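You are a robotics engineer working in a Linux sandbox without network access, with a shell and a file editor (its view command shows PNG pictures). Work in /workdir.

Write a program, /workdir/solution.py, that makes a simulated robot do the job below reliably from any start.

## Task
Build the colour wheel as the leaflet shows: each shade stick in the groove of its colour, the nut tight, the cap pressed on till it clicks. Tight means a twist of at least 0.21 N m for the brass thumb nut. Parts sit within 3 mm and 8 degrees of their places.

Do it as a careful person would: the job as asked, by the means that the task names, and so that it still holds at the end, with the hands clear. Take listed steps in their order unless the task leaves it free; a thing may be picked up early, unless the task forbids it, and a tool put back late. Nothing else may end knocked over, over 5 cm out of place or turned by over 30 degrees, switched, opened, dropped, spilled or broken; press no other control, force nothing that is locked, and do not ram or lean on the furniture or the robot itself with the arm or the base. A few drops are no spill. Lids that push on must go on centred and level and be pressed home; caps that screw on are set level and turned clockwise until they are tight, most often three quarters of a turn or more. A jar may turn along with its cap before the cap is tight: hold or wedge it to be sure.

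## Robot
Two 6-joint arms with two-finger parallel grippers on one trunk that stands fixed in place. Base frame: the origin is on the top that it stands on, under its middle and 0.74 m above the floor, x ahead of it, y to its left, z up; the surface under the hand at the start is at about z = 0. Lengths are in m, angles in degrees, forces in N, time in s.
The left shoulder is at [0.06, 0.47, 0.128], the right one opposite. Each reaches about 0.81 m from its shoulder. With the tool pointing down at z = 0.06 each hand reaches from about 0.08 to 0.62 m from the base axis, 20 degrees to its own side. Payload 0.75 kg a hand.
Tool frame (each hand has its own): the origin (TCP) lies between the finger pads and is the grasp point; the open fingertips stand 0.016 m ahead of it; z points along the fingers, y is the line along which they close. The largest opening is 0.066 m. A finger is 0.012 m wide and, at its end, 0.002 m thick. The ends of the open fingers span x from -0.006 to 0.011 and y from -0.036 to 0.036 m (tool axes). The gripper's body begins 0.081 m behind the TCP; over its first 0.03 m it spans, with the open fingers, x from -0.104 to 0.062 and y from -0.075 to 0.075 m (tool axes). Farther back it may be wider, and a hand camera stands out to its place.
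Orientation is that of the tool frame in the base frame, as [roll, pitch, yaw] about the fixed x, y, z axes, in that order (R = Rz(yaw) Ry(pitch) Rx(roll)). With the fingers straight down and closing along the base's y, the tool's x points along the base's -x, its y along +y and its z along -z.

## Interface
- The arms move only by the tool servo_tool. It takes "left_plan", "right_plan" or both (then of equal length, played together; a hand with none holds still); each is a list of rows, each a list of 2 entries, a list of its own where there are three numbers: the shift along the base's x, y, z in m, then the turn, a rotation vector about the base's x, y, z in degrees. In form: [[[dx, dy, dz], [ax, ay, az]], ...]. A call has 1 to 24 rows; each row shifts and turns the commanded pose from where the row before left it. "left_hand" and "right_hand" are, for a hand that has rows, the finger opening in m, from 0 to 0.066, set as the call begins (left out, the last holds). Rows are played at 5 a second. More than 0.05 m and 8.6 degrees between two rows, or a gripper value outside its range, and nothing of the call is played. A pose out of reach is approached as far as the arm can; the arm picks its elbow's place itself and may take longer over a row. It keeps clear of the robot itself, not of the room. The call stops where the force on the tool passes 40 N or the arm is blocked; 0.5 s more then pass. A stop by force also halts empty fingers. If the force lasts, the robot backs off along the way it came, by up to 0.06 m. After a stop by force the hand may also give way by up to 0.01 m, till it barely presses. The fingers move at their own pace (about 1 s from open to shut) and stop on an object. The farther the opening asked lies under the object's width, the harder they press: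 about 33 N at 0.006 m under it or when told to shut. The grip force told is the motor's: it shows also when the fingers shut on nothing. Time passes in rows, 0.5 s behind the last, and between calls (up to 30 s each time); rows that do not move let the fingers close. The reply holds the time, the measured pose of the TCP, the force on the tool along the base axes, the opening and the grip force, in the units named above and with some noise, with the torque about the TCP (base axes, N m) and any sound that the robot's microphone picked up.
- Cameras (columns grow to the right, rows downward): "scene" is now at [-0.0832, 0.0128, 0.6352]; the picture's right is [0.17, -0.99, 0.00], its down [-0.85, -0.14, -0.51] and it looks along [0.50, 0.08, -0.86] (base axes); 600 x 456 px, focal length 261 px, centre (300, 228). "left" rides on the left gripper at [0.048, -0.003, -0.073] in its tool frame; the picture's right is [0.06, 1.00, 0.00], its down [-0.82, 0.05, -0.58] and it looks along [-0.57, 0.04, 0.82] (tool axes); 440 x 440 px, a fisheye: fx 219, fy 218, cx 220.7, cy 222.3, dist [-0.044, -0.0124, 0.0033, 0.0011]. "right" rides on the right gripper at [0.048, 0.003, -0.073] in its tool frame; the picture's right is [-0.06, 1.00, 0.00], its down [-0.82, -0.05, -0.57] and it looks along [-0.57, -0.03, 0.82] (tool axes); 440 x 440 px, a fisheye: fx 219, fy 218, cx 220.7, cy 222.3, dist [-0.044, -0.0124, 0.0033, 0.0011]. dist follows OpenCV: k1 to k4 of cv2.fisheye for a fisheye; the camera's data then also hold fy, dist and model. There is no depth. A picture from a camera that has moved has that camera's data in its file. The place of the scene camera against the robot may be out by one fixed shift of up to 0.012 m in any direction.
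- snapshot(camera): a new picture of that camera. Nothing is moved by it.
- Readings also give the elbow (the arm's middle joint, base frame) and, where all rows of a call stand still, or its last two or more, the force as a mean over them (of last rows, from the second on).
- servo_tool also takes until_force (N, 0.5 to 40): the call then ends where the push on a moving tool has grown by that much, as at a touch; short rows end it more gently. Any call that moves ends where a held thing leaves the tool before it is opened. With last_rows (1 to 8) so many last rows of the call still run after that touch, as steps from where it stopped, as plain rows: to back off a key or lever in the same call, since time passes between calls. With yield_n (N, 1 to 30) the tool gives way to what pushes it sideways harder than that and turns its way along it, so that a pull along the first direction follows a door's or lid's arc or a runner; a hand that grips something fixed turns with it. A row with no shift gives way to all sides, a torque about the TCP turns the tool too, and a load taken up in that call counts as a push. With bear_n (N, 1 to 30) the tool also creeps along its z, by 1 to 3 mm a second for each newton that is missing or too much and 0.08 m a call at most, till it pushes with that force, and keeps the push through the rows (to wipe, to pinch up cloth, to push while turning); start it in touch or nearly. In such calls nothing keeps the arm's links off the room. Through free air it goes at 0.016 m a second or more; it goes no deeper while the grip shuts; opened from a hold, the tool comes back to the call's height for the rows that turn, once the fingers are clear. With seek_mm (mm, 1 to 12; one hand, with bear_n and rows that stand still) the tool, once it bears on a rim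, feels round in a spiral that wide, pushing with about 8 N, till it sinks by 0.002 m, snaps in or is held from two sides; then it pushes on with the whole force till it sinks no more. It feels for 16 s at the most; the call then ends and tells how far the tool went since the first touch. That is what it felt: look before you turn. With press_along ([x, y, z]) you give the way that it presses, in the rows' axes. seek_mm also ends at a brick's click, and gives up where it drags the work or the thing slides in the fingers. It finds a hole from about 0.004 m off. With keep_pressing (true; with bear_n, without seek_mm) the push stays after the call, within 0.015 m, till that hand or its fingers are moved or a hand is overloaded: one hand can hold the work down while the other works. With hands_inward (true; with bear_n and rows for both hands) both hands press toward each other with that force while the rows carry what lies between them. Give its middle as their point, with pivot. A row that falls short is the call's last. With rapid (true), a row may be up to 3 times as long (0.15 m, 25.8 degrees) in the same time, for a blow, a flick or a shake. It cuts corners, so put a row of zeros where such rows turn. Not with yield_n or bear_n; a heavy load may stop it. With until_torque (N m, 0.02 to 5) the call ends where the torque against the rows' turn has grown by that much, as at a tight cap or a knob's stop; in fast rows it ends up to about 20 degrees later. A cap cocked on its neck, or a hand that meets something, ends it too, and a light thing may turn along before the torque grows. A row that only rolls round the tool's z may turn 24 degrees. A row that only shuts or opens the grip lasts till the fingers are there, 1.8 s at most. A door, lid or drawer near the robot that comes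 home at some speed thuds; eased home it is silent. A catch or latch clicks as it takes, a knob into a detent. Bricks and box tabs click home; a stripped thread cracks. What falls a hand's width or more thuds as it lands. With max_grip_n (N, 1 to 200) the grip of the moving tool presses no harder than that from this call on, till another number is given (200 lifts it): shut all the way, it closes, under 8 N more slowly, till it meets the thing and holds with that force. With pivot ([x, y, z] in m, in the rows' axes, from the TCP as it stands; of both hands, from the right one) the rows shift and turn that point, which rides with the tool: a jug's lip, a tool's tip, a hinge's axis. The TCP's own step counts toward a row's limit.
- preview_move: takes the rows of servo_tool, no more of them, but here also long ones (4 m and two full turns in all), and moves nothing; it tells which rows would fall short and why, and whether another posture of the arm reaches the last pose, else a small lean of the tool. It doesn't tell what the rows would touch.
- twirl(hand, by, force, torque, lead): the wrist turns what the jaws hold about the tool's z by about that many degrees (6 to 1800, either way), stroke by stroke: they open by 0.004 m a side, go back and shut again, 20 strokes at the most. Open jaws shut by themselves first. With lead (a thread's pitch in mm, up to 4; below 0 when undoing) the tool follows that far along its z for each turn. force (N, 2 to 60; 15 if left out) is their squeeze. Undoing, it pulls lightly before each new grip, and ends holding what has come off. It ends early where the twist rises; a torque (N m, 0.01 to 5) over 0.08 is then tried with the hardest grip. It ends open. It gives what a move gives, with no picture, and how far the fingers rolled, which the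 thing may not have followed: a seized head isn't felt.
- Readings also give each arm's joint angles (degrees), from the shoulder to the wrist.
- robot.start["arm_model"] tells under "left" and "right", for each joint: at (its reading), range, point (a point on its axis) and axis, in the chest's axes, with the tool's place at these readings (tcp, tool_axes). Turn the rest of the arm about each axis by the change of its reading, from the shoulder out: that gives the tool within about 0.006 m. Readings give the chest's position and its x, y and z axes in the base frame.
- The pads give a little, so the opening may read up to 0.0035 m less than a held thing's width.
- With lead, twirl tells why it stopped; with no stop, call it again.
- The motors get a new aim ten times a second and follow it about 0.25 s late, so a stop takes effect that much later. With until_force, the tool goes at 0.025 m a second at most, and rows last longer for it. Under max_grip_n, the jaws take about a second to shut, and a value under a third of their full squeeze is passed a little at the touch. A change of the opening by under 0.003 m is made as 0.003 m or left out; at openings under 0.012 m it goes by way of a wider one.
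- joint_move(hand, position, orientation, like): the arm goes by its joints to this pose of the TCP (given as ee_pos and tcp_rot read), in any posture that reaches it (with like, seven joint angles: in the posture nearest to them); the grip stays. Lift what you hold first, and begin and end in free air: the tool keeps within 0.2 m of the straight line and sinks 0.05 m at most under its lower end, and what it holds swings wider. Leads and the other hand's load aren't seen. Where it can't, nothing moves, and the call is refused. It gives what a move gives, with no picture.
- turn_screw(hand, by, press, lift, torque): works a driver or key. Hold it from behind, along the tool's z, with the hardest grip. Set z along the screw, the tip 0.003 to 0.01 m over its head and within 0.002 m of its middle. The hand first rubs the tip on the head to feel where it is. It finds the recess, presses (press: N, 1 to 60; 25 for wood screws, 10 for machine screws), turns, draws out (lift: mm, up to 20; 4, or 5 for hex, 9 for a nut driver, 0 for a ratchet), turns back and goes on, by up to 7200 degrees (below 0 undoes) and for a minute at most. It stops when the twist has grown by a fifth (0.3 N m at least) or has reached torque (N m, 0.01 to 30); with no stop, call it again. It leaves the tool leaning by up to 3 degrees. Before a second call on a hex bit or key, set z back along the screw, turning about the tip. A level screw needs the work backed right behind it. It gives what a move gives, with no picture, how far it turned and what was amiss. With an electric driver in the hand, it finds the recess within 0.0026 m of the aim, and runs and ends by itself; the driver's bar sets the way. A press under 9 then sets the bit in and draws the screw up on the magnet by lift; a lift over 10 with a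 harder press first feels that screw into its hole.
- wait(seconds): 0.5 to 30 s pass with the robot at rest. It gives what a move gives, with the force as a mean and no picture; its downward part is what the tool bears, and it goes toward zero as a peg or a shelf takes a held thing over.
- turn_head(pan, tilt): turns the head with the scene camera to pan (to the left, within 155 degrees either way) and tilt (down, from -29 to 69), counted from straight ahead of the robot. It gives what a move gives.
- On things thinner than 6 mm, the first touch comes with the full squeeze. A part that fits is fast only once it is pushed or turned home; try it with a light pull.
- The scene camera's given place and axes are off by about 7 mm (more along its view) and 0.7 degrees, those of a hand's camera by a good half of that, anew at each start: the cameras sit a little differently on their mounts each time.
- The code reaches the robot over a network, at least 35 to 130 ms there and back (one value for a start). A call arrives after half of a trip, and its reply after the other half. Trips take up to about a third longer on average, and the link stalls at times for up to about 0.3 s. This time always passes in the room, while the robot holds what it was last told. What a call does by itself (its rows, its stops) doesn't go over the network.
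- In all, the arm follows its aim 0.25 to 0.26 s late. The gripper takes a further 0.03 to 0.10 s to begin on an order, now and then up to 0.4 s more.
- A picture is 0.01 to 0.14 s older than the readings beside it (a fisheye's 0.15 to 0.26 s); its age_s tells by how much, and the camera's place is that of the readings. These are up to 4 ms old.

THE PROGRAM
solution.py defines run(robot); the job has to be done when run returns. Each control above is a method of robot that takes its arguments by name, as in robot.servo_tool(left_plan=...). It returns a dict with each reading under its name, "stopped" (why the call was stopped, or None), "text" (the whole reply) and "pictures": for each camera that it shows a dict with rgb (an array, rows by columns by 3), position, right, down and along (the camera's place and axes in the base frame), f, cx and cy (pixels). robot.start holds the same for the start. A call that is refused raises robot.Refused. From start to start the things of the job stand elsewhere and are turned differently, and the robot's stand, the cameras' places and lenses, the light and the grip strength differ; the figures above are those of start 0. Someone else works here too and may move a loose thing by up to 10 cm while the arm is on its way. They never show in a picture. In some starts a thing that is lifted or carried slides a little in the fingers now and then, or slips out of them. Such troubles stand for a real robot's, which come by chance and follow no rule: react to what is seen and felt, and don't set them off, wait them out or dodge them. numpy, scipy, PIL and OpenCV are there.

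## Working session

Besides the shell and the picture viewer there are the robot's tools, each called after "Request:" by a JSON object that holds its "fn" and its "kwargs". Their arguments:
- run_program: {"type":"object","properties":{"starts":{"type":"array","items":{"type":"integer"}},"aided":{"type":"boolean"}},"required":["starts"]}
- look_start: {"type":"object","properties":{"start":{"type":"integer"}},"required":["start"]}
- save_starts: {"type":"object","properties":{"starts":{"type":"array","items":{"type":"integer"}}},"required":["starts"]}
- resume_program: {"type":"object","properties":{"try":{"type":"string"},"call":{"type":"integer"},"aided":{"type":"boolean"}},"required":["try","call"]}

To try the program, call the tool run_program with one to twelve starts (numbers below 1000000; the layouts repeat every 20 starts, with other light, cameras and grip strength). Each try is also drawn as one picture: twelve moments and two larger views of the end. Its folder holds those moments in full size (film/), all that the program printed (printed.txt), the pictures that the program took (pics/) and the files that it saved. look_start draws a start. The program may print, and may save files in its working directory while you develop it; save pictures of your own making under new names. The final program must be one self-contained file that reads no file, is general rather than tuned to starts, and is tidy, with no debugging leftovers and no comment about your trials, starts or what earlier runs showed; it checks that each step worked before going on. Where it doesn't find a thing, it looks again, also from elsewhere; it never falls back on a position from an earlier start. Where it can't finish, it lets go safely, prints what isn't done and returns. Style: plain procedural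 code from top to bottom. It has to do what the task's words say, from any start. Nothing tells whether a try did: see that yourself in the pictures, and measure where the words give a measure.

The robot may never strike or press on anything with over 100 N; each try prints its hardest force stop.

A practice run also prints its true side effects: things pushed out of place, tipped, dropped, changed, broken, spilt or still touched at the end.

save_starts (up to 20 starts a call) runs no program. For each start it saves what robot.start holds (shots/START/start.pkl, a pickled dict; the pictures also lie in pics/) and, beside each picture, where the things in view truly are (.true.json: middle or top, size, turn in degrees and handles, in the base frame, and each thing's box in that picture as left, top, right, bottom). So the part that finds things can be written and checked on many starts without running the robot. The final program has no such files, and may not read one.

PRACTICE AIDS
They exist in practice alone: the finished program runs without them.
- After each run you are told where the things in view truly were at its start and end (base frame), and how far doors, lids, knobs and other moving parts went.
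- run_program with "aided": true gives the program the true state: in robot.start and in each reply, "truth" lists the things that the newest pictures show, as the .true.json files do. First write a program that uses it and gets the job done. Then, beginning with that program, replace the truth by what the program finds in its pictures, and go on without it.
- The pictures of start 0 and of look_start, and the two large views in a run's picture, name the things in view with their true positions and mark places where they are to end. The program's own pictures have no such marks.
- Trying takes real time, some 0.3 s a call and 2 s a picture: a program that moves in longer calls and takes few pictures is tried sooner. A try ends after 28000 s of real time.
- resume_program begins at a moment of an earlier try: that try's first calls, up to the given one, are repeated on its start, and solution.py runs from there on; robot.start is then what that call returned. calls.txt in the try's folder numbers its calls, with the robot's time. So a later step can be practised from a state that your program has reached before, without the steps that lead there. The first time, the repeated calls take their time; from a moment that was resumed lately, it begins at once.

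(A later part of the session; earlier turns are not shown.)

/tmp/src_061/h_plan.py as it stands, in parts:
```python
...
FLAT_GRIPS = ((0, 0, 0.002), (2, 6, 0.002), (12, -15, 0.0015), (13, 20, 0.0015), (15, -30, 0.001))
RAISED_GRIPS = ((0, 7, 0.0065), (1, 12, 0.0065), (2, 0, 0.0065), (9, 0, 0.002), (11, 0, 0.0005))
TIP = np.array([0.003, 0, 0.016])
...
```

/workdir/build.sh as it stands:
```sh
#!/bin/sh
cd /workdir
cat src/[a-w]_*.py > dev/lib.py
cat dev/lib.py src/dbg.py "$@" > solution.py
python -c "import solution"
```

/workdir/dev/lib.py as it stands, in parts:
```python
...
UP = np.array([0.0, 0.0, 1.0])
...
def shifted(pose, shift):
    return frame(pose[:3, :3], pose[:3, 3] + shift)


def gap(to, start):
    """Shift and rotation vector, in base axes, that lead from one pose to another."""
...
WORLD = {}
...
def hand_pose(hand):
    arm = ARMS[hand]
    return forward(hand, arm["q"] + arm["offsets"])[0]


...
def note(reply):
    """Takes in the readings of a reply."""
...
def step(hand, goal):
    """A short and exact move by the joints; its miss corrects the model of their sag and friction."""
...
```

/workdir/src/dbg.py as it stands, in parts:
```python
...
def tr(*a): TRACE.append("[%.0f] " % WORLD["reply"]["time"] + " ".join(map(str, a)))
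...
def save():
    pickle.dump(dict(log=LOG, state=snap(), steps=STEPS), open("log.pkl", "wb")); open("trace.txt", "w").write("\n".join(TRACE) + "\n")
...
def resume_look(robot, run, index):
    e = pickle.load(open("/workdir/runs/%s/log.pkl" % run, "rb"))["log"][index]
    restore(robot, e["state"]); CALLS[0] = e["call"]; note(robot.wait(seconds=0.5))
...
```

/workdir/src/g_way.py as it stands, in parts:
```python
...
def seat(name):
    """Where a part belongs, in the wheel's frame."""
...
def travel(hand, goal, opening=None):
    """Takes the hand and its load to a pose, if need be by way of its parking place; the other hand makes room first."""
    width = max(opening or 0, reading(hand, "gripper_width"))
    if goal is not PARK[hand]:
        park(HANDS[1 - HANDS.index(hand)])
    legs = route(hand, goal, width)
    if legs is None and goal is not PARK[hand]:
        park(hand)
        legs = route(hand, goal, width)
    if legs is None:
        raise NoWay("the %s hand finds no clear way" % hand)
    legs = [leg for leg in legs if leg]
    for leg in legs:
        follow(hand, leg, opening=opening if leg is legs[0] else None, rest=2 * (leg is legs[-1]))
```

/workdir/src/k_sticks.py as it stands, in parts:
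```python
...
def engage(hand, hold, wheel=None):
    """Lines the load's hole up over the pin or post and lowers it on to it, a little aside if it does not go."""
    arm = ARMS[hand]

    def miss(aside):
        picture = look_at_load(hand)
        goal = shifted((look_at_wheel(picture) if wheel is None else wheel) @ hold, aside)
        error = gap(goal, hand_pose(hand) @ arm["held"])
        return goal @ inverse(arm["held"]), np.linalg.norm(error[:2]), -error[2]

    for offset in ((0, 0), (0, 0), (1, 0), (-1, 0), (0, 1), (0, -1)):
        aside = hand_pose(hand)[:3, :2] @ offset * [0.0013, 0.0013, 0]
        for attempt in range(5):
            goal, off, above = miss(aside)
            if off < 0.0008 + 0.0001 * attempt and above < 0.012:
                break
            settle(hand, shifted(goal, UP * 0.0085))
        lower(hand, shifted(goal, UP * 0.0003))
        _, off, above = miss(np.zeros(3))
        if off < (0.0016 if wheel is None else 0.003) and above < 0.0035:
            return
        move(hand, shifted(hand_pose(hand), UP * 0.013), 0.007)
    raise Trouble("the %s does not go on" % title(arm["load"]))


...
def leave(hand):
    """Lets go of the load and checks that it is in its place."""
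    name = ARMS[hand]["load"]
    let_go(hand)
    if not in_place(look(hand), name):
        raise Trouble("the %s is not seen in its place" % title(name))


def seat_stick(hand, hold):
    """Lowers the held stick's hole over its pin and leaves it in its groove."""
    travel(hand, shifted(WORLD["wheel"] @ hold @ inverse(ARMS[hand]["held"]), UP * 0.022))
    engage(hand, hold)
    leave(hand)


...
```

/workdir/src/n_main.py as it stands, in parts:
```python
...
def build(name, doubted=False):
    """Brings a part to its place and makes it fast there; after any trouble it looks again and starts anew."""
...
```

```bash
cd /workdir && grep -v PLAN runs/066_start605/trace.txt | awk -F'[][]' '$2>=621 && $2<=660' | cut -c1-170 | grep -v "see \|misplaced [a-v]" ; echo; grep "wheel \[" runs/066_start605/trace.txt | awk -F'[][]' '$2>=660' | cut -c1-90 | uniq | head -40
```

```text
[621]    step err [-0.1 -0.7  0.9] [-0.1  0.1 -0.2] F [ 14.2 -19.   -0.5]
[621] look 118 left call 471
[621]    held [62.5  0.6 -3.9] [-179.7  -11.9  179.3] in seat [ 0.3  1.4 11.4] [-9.7 -5.3 -0.5]
[621]    wheel [ 1.1 -2.5  3.2] [ 0.  -0.1  0.2] 51
[621]    wheel [ 1.1 -2.5  3.3] [ 0.  -0.   0.2] 52
[623]    step err [ 0.2 -0.5 -0. ] [-0.  -0.1  0.2] F [-12.8  19.9  -2.9]
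[625]    step err [ 0.  -0.2  1.7] [-0.1 -0.1 -0.1] F [-11.9  20.   -3.6]
[627]    step err [ 0.2  0.3 -2.1] [ 0.2 -0.   0. ] F [ 13.3 -21.3   0.9]
[629]    step err [0.  0.4 1.9] [ 0.1 -0.1 -0. ] F [-11.6  18.2  -2.4]
[631]    step err [-0.4 -0.2 -3.2] [ 0.   0.1 -0. ] F [  9.  -15.3   1.1]
[633]    step err [-0.6 -0.1  1.4] [ 0.   0.1 -0. ] F [-4.7  7.5 -1.1]
[635]    step err [ 0.4  0.1 -1.1] [ 0.2 -0.  -0.1] F [  7.2 -13.3   2.4]
[635] look 119 left call 486
[635]    held [62.4  0.9 -4.2] [-179.7  -13.1  179.6] in seat [-0.6 -2.2 13.2] [-10.1  -5.7  -0.2]
[635]    wheel [ 0.9 -2.1  3.3] [-0.2 -0.3  0.1] 54
[635]    wheel [ 0.9 -2.1  3.6] [-0.4 -0.1  0.1] 54
[637]    step err [ 0.   0.2 -0.2] [-0.  0.  0.] F [ 14.3 -23.3   0.1]
[637] look 120 left call 489
[637]    held [61.9  1.1 -5.7] [-179.6  -14.4  179.6] in seat [-0.4 -1.9  5.4] [-10.1  -6.   -0.2]
[637]    wheel [ 0.7 -1.9  3.1] [-0.5 -0.3 -0. ] 50
[637]    wheel [ 0.8 -2.1  3.6] [-0.6  0.2  0. ] 52
[638]    fingers 0.0274 0.027 0.0
[640] look 121 left call 492
[640]    wheel [ 1.1 -2.2  3.5] [-0.3 -0.4  0. ] 53
[640]    wheel [ 1.  -2.2  3.8] [-0.5 -0.2  0. ] 55
[640]    misplaced white [0.54 0.23 0.41 1.97]
[640] BUILT white call 492
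[644]   travel left [240. 340. 230.] [180.   0. 180.] err [ 0.7  0.5 -0.1] [-0.1 -0.2 -0.2] F [ 7.1 -6.6  4. ]
[648]   travel right [369.5 -66.2 135.5] [-180.    15.  -126.8] err [0.5 0.2 1.1] [-0.  -0.2 -0. ] F [ -8.  -11.5  -2.5]
[648] look 122 right call 495
[648]    wheel [ 2.4 -3.5  4.4] [-0.8  0.5 -0. ] 130
[648]    wheel [ 2.4 -3.5  4.5] [-0.9  0.5 -0. ] 132
[648]    wheel [-0.  0.  0.] [-0. -0. -0.] 132
[648]    wheel [-0.  0.  0.] [-0. -0. -0.] 132
[648]    misplaced yellow [ 1.07 -0.26  1.26  0.8 ]
[648]    wheel [-0.  0.  0.] [-0. -0. -0.] 132
[648]    wheel [-0.  0.  0.] [-0. -0. -0.] 132
[648]    wheel [-0.  0.  0.] [-0. -0. -0.] 132
[648]    wheel [-0.  0.  0.] [-0. -0. -0.] 132
[648]    wheel [-0.  0.  0.] [-0. -0. -0.] 132
[648]    wheel [-0.  0.  0.] [-0. -0. -0.] 132
[648]    wheel [-0.  0.  0.] [-0. -0. -0.] 132
[648]    wheel [-0.  0.  0.] [-0. -0. -0.] 132
[652]   travel right [ 240. -340.  230.] [180.   0. 180.] err [-0.3  0.4  0.2] [-0.  -0.   0.1] F [6.3 6.6 4.3]
[652] look 123 scene call 497
[657]   travel left [403.1  11.2 111.2] [180.   30.  126.5] err [-1.5  0.  -2.7] [ 0.3 -0.  -0.1] F [-8.4 11.7 -0.3]
[657] look 124 left call 499
[657]    wheel [-0.1  0.2  0.1] [ 0.1 -0.1  0. ] 124
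[657]    wheel [-0.  0.  0.] [-0. -0. -0.] 132
[657]    misplaced white [1.53 0.09 0.96 1.58]
[660]   travel left [457.4  89.7  76.8] [180.   15.  135.9] err [-0.1 -0.2 -1.8] [-0.1  0.1  0.2] F [-11.7  11.1  -2.1]
[660] look 125 left call 501
[660]    anyhow cover [445.3  89.3  10.1] [-0.5 -0.6  0. ] 0.82 True
[660]   INSPECT cover [452.5  90.    8. ] [0. 0. 0.] True

[691]    wheel [-1.6 -0.8 -0.1] [ 0.  -0.1  0.2] 91
[731]    wheel [-2.  -1.3 -0.2] [ 0.3 -0.1  0.2] 117
[731]    wheel [-2.  -1.3 -0.2] [ 0.4 -0.1  0.2] 117
[764]    wheel [ 0.3 -0.   0.3] [ 0.1 -0.1 -0. ] 104
[781]    wheel [-0.   0.2  0.2] [-0.  -0.1  0.1] 105
[807]    wheel [0.2 0.1 0.2] [ 0.2 -0.  -0. ] 98
[818]    wheel [0.1 0.1 0.2] [-0.  -0.2  0. ] 110
[854]    wheel [ 0.1 -0.  -0.1] [ 0.1 -0.1  0. ] 100
[871]    wheel [ 0.  -0.2  0.2] [ 0.1 -0.1  0. ] 114
[877]    wheel [-0.9  0.2  0.2] [-0.  -0.1 -0. ] 101
[902]    wheel [-1.1  0.4  0.4] [ 0.1 -0.  -0.1] 101
[928]    wheel [-1.   0.6  0.1] [ 0.   0.  -0.1] 100
[954]    wheel [-1.5  1.4  0.2] [ 0.1 -0.  -1.3] 105
[954]    wheel [-1.5  1.4  0.2] [ 0.1  0.  -1.4] 102
[954]    wheel [-1.5  1.4  0.2] [ 0.1 -0.  -1.3] 105
[954]    wheel [-1.5  1.4  0.2] [ 0.1  0.  -1.4] 102
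[981]    wheel [-2.8  2.9  0.2] [-0.  -0.  -3.2] 103
[981]    wheel [-2.8  2.9  0.2] [ 0.   0.1 -3.3] 98
[981]    wheel [-0.   0.   0.2] [ 0.  -0.  -0.1] 97
[1007]    wheel [0.3 0.1 0.3] [ 0.  -0.1 -0.1] 102
[1034]    wheel [-0.5  1.3  0.2] [-0.  -0.2 -2.1] 107
[1034]    wheel [-0.5  1.3  0.2] [-0.  -0.2 -2.1] 106
[1034]    wheel [-0.  -0.   0.2] [ 0.  -0.2 -0. ] 106
[1061]    wheel [-0.8  1.   0.2] [-0.  -0.1 -1.3] 107
[1076]    wheel [-0.8  1.2  0.2] [ 0.  -0.1 -1.3] 108
[1076]    wheel [-0.8  1.2  0.2] [ 0.  -0.1 -1.3] 109
[1076]    wheel [-0.8  1.2  0.2] [ 0.  -0.1 -1.3] 108
[1076]    wheel [-0.8  1.2  0.2] [ 0.  -0.1 -1.3] 109
[1096]    wheel [-1.   1.4  0.1] [-0.  -0.1 -1.5] 113
[1122]    wheel [0.3 0.9 0.2] [ 0.1 -0.1 -1.4] 102
[1122]    wheel [0.3 0.9 0.3] [ 0.1 -0.1 -1.5] 102
[1146]    wheel [0.3 1.  0.1] [ 0.  -0.1 -1.5] 121
[1146]    wheel [0.3 1.  0.1] [ 0.  -0.2 -1.5] 121
[1153]    wheel [-0.7  0.5  0. ] [ 0.  -0.2 -1.5] 121
[1153]    wheel [-0.7  0.5  0. ] [-0.  -0.2 -1.5] 121
[1153]    wheel [-0.7  0.5  0. ] [ 0.  -0.2 -1.5] 121
[1153]    wheel [-0.7  0.5  0. ] [-0.  -0.2 -1.5] 121
[1153]    wheel [-0.7  0.5  0. ] [ 0.  -0.2 -1.5] 121
[1153]    wheel [-0.7  0.5  0. ] [-0.  -0.2 -1.5] 121
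[1153]    wheel [-0.7  0.5  0. ] [ 0.  -0.2 -1.5] 121
```

```bash
cd /workdir && cat src/x1.py src/x7.py src/x8.py && python3 - <<'E'
from dev.ed import *
sub('h_plan.py','RAISED_GRIPS = ((0, 7, 0.0065), (1, 12, 0.0065), (2, 0, 0.0065), (9, 0, 0.002), (11, 0, 0.0005))',
'''RAISED_GRIPS = ((0, 7, 0.0065), (1, 12, 0.0065), (2, 0, 0.0065), (9, 0, 0.002), (11, 0, 0.0005),
                (10, 20, 0.0065), (12, 28, 0.0065), (13, 20, 0.002), (14, 28, 0.002), (13, -10, 0.0065), (14, -20, 0.0065))''')
sub('g_way.py','''rest=2 * (leg is legs[-1]))
''','''rest=2 * (leg is legs[-1]))
    if np.linalg.norm(gap(goal, hand_pose(hand))[:3]) > 0.004:
        note(WORLD["robot"].wait(seconds=0.6))
''')
sub('k_sticks.py','''    """Lines the load's hole up over the pin or post and lowers it on to it, a little aside if it does not go."""''',
'''    """Lines the load's hole up over the pin or post and lowers it on to it, a little aside if it does not go.
    Returns how far it has stayed above the hold."""''')
sub('k_sticks.py','''and above < 0.0035:
            return
''','''and above < 0.0035:
            return above
''')
sub('k_sticks.py','''    engage(hand, hold)
    leave(hand)
''','''    above = engage(hand, hold)
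    if above > 0.0012:
        step(hand, shifted(hand_pose(hand), -UP * above))
    leave(hand)
''')
E
cat > src/x9.py <<'E'

def run(robot):
    try:
        resume_look(robot, "066_start602", 30)
        WORLD["places"]["red"] = WORLD["wheel"] @ seat("red")
        build("red", True)
        build("orange")
    except Exception: traceback.print_exc()
    tr("END"); save()
E
./build.sh src/x9.py
```

```text
def run(robot):
    try:
        t = round(robot.start["time"])
        key = min(RESUMES, key=lambda k: abs(k - t))
        resume(robot, *RESUMES[key])
        for name in PARTS:
            if name == "cover" and name not in WORLD["built"]: check_sticks()
            if name not in WORLD["built"]: build(name)
        for hand in HANDS:
            free_hand(hand); park(hand)
    except Exception:
        traceback.print_exc()
    tr("END"); save()
RESUMES = {775: ("031_start50", "washer", 575), 628: ("031_start46", "cover", 486), 529: ("031_start41", "white", 432)}
def run(robot):
    try:
        t = round(robot.start["time"])
        key = min(RESUMES, key=lambda k: abs(k - t))
        resume(robot, *RESUMES[key])
        if key == 866: WORLD["places"].pop("nut")
        for name in PARTS:
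            if name == "cover" and name not in WORLD["built"]: check_sticks()
            if name not in WORLD["built"]: build(name)
        for hand in HANDS:
            free_hand(hand); park(hand)
    except Exception:
        traceback.print_exc()
    tr("END"); save()
RESUMES = {866: ("045_start116", "state1", 653), 731: ("041_start117", "washer", 551)}
def run(robot):
    try:
        resume(robot, "059_start116", "drop_red", 0)
        build("red", True)
    except Exception: traceback.print_exc()
    tr("END"); save()
```

Request:
{"fn": "resume_program", "kwargs": {"try": "066_start602", "call": 80}}

```text
start 602: the program ran to its end; ended at 326 s after 94 calls; force stops 0; side effects: none; picture: runs/067_start602/film.png
truly, at the start (base frame, m): wheel stand middle [0.365, -0.002, 0.071], turned -90.0 degrees; red shade stick middle [0.387, 0.25, 0.019], turned 90.0 degrees; orange shade stick middle [0.431, -0.23, 0.019], turned -90.0 degrees; yellow shade stick middle [0.255, 0.25, 0.019], turned 90.0 degrees; green shade stick middle [0.299, -0.23, 0.019], turned -90.0 degrees; teal shade stick middle [0.475, 0.25, 0.019], turned 90.0 degrees; blue shade stick middle [0.343, -0.23, 0.019], turned -90.0 degrees; purple shade stick middle [0.299, 0.25, 0.019], turned 90.0 degrees; pink shade stick middle [0.475, -0.23, 0.019], turned -90.0 degrees; brown shade stick middle [0.255, -0.23, 0.019], turned -90.0 degrees; black shade stick middle [0.431, 0.25, 0.019], turned 90.0 degrees; grey shade stick middle [0.387, -0.23, 0.019], turned -90.0 degrees; white shade stick middle [0.343, 0.25, 0.019], turned 90.0 degrees; black wheel cover middle [0.435, 0.145, 0.019], turned -90.0 degrees; pink grip sleeve middle [0.489, -0.051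, 0.026], turned -26.0 degrees; wide washer middle [0.365, -0.14, 0.017], turned -90.0 degrees
truly, at the end (base frame, m): wheel stand middle [0.365, -0.002, 0.071], turned -90.0 degrees; red shade stick middle [0.431, -0.002, 0.048], turned -1.0 degrees; orange shade stick middle [0.423, -0.035, 0.048], turned -29.0 degrees; yellow shade stick middle [0.255, 0.25, 0.019], turned 90.0 degrees; green shade stick middle [0.299, -0.229, 0.019], turned -90.0 degrees; teal shade stick middle [0.475, 0.25, 0.019], turned 90.0 degrees; blue shade stick middle [0.343, -0.229, 0.019], turned -90.0 degrees; purple shade stick middle [0.299, 0.25, 0.019], turned 90.0 degrees; pink shade stick middle [0.475, -0.229, 0.019], turned -90.0 degrees; brown shade stick middle [0.255, -0.229, 0.019], turned -90.0 degrees; black shade stick middle [0.431, 0.25, 0.019], turned 90.0 degrees; grey shade stick middle [0.387, -0.229, 0.019], turned -90.0 degrees; white shade stick middle [0.343, 0.25, 0.019], turned 90.0 degrees; black wheel cover middle [0.435, 0.145, 0.019], turned -90.0 degrees; pink grip sleeve middle [0.489, -0.051, 0.026], turned -26.0 degrees; wide washer middle [0.365, -0.14, 0.017], turned -90.0 degrees
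[208] Trouble with the red stick: a pose is out of the right arm's reach.
```

```bash
cd /workdir && ./build.sh && grep -v "PLAN" runs/067_start602/trace.txt | cut -c1-170 | head -90
```

```text
[165]   travel left [240. 340. 230.] [180.   0. 180.] err [ 0.8 -1.4 -0.1] [ 0.1 -0.1  0. ] F [ 6.9 -5.9  2.7]
[165] look 0 scene call 85
[173]   travel right [441.    0.5 101.7] [ 180.    15.  -158.7] err [-0.3  0.6  0.8] [ 0.2  0.  -0.2] F [17.  22.7  3.5]
[173] look 1 right call 88
[173]    wheel [ 0.2 -0.4  0.2] [-0.2  0.1  0.1] 154
[173]    see red [ 2.5 -0.5  2.8] [ 0.9  4.7 -1.5] at [403.4  -3.9  50.3] [ 0.6  5.  -1.6]
[173]    misplaced red [2.57 2.85 4.76 1.53]
[202]   travel right [465.   -3.4  91.5] [-179.9   19.7  179.8] err [-0.5  0.5  0.9] [ 0.1 -0.1  0.2] F [-5.1 -7.3  0.4]
[202] look 2 right call 90
[202]    see red [ 2.2 -1.4  4.5] [ 0.3  5.5 -1.2] at [402.9  -4.6  51.8] [ 0.1  5.8 -1.4]
[204]    step err [ 0.8 -0.2  1.3] [ 0.  -0.2 -0.1] F [-14.8 -18.9  -2. ]
[204] look 3 right call 93
[204]    see red [ 0.4 -0.1  2.3] [ 0.5  2.4 -0. ] at [403.5  -4.6  54.1] [ 0.6  8.2 -1.5]
[206]    step err [ 0.6 -0.5  1. ] [ 0.1 -0.1 -0.2] F [-12.6 -16.2  -2. ]
[208]    fingers 0.0 0.0122 17.4
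[208] PRINT Trouble with the red stick: a pose is out of the right arm's reach.
[222]   travel right [163.3  -0.1  34.4] [-180.    19.8 -179.9] err [-0.2 -0.6 -0.1] [ 0.  -0.1  0.1] F [-0.6  3.4  4.6]
[222] look 4 right call 102
[222]    see red [ 0.5 -0.5  1.7] [-0.1  0.7  0.1] at [98.6  0.3 28.4] [-0.1  0.8  0. ]
[222]    held [ 63.1  -0.2 -16.1] [ 179.9  -20.5 -180. ] in seat [-301.9    2.3  -20.5] [0.  0.5 0.2]
[224]    step err [-0.7 -0.1 -1.3] [ 0.   0.  -0.2] F [-1.1  3.  12. ]
[226]    fingers 0.0274 0.0269 0.0
[232]   travel right [ 240. -340.  230.] [180.   0. 180.] err [2.8 1.2 0.9] [0.  0.1 0.1] F [ 1.1  2.5 -7.4]
[232] look 5 scene call 109
[237]   travel right [435.4  -9.7 101.9] [180.   30.  -68.7] err [-0.5 -0.9  1. ] [ 0.3 -0.1 -0.1] F [-16.1 -14.8  -3.6]
[237] look 6 right call 111
[237]    wheel [ 0.3 -0.  -0. ] [-0.  -0.2  0. ] 262
[237]    see red None at None
[237]    misplaced red [inf inf inf inf]
[242]   travel right [ 240. -340.  230.] [180.   0. 180.] err [-0.4  2.4  0.1] [ 0.1 -0.  -0. ] F [7.1 6.8 3.4]
[247]   travel left [151.6 -17.8  62.2] [180.    0.  128.7] err [ 0.5 -0.5  1.1] [-0.  -0.   0.3] F [ 0.7 -3.3  4.1]
[247] look 7 left call 115
[247]    see red [-0.8 -1.4 -7. ] [-0.4  3.5  0.6] at [97.9 -1.6  4.2] [-0.5  3.5  0.8]
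[247]   INSPECT red [98.7 -0.2 11.2] [-0.  -0.   0.2] True
[261]   travel left [240. 340. 230.] [180.   0. 180.] err [ 1.3  0.3 -2.5] [ 0.1  0.1 -0.1] F [ 1.4 -2.1 -6.1]
[266]   travel right [161.2  -0.7  53.4] [-180.     6.  -179.2] err [-0.7  1.3 -0. ] [0.2 0.1 0.3] F [0.7 3.4 4.4]
[266] look 8 right call 120
[266]    see red [ 0.7  1.  -1. ] [0.  2.5 0.6] at [98.6 -0.6  3.2] [0.  2.5 1.4]
[268]    step err [0.2 0.4 0.7] [-0.  -0.1  0.3] F [0.9 1.8 4.9]
[268] look 9 right call 123
[268]    see red [ 0.1 -0.2 -0.1] [ 0.2  1.7 -0.1] at [98.6 -0.8  3.2] [0.2 1.7 1.3]
[270]    step err [ 0.2 -0.   0.5] [-0.  -0.  -0.1] F [-0.6  3.9  9.1]
[272]    fingers 0.0 0.0122 15.7
[274] look 10 right call 128
[274]    see red [-0.   0.1 -0.4] [-0.4  1.1 -0.6] at [98.8  0.3 18.4] [-0.6  1.1  0.7]
[274]    held [64.3  0.5  7.4] [ 179.6   -7.1 -179.4] in seat [-301.7    2.3  -30.5] [-0.5  0.8  0.9]
[285]   travel right [461.4  -4.6  91.8] [174.7  13.8 179.8] err [0.  1.  2.8] [-0.1 -0.2  0.2] F [3.6 4.9 4.4]
[285] look 11 right call 132
[285]    see red [-0.  -0.  -0.3] [-0.2 -0.3  0. ] at [400.6  -3.9  66.4] [ 4.7 -6.7 -0.4]
[285]    held [64.4  0.5  7.7] [ 179.4   -6.8 -179.4] in seat [-0.2 -0.8 19.1] [ 4.9 -7.  -0.2]
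[285]    wheel [ 0.3 -0.3  0.2] [-0.  -0.3  0.1] 125
[287]    step err [0.2 0.4 0.2] [ 0.  -0.1 -0. ] F [17.1 22.7  2.8]
[287] look 12 right call 135
[287]    see red [-0.  -0.  -0.1] [-0.1 -0.3  0. ] at [400.8  -3.7  55.9] [ 4.8 -7.2 -0.1]
[287]    held [64.4  0.5  7.9] [ 179.3   -6.5 -179.4] in seat [ 0.1 -0.6  8.6] [ 4.9 -7.5  0.1]
[287]    wheel [ 0.4 -0.5  0.1] [-0.1 -0.3  0.1] 109
[289]    step err [0.1 0.2 2. ] [ 0.  -0.1  0.4] F [4.  5.1 5.7]
[289] look 13 right call 138
[289]    see red [0.1 0.1 2.7] [ 0.1  2.6 -0.1] at [400.8  -3.5  48.5] [ 4.8 -4.3 -0.5]
[289]    held [64.   0.6  5.2] [ 179.3   -9.1 -179.3] in seat [ 0.1 -0.3  1.3] [ 4.9 -4.6 -0.2]
[289]    wheel [ 0.3 -0.3 -0. ] [-0.  -0.2  0. ] 100
[291]    fingers 0.0274 0.0272 0.0
[293] look 14 right call 141
[293]    wheel [ 0.2 -0.5 -0.1] [ 0.1 -0.3  0.1] 120
[293]    see red [0.1 0.2 0.1] [-0.6  1.3 -1. ] at [401.   -3.3  47.4] [-0.7  1.3 -1.1]
[293]    misplaced red [0.25 0.06 1.44 0.98]
[293] BUILT red call 141
[298]   travel right [ 432.2 -260.6   59.4] [179.4   4.4  89.7] err [-2.5 -0.5 -0.5] [0.1 0.1 0.2] F [1.3 1.3 4.7]
[298] look 15 right call 144
[298]    see orange [ 0.4 -0.3  1.7] [-0.3 -0.2 -0.1] at [ 432.3 -197.7   19.2] [  0.3   2.4 -90.3]
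[300]    step err [-0.3  0.3  0.5] [-0.   0.1 -0.1] F [ 0.1 -0.2  4.8]
[300] look 16 right call 147
[300]    see orange [-0.1 -0.2 -0.1] [0.2 1.  0.2] at [ 432.2 -197.6   19.1] [  0.2   1.  -90.1]
[302]    step err [-0.2 -0.7 -0.6] [0.  0.1 0.1] F [3.  1.3 4. ]
[304]    fingers 0.0 0.0122 17.1
[305] look 17 right call 152
[305]    see orange [ 0.   0.1 -0.3] [ 0.   0.4 -0.3] at [ 433.2 -197.4   35. ] [  0.1   0.3 -90.6]
[305]    held [63.4 -0.1  1.3] [ 179.8   -7.7 -180. ] in seat [ 121.5 -135.   -12.6] [  0.4   0.4 -60.4]
[309]   travel right [449.  -50.1  86.5] [-179.9   14.5  149.9] err [ 0.4 -0.7  0.6] [ 0.1 -0.   0.1] F [-14.2 -19.9  -3.7]
[309] look 18 right call 155
[309]    see orange [-0.   0.  -0.3] [ 0.2 -0.1 -0.1] at [395.8 -18.9  68.3] [ -0.2  -7.  -30.3]
[309]    held [63.4 -0.1  1.7] [-180.    -7.6 -179.9] in seat [-0.7  0.3 21. ] [ 0.1 -7.1 -0.1]
[309]    wheel [ 0.2 -0.4 -0.4] [-0.3 -0.4 -0. ] 97
[311]    step err [0.9 0.3 1.7] [ 0.1 -0.3 -0. ] F [2.3 3.4 4.7]
[313]    step err [-0.3 -0.5 -0.5] [-0.  -0.   0.1] F [ 0.   0.3 -5.7]
[315]    step err [-0.1 -0.2 -3.2] [-0.2  0.1  0. ] F [12.1 16.8  0.3]
[317]    step err [-0.3 -0.5  0.4] [-0.  -0.   0.1] F [-12.  -17.   -2.6]
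[319]    step err [ 0.2 -0.1 -0.1] [ 0.  -0.1  0. ] F [15.6 20.2  0.1]
[319] look 19 right call 166
[319]    see orange [-0.  -0.   0.2] [0.1 0.1 0.1] at [396.1 -19.9  56. ] [ -0.3  -7.1 -30.2]
```

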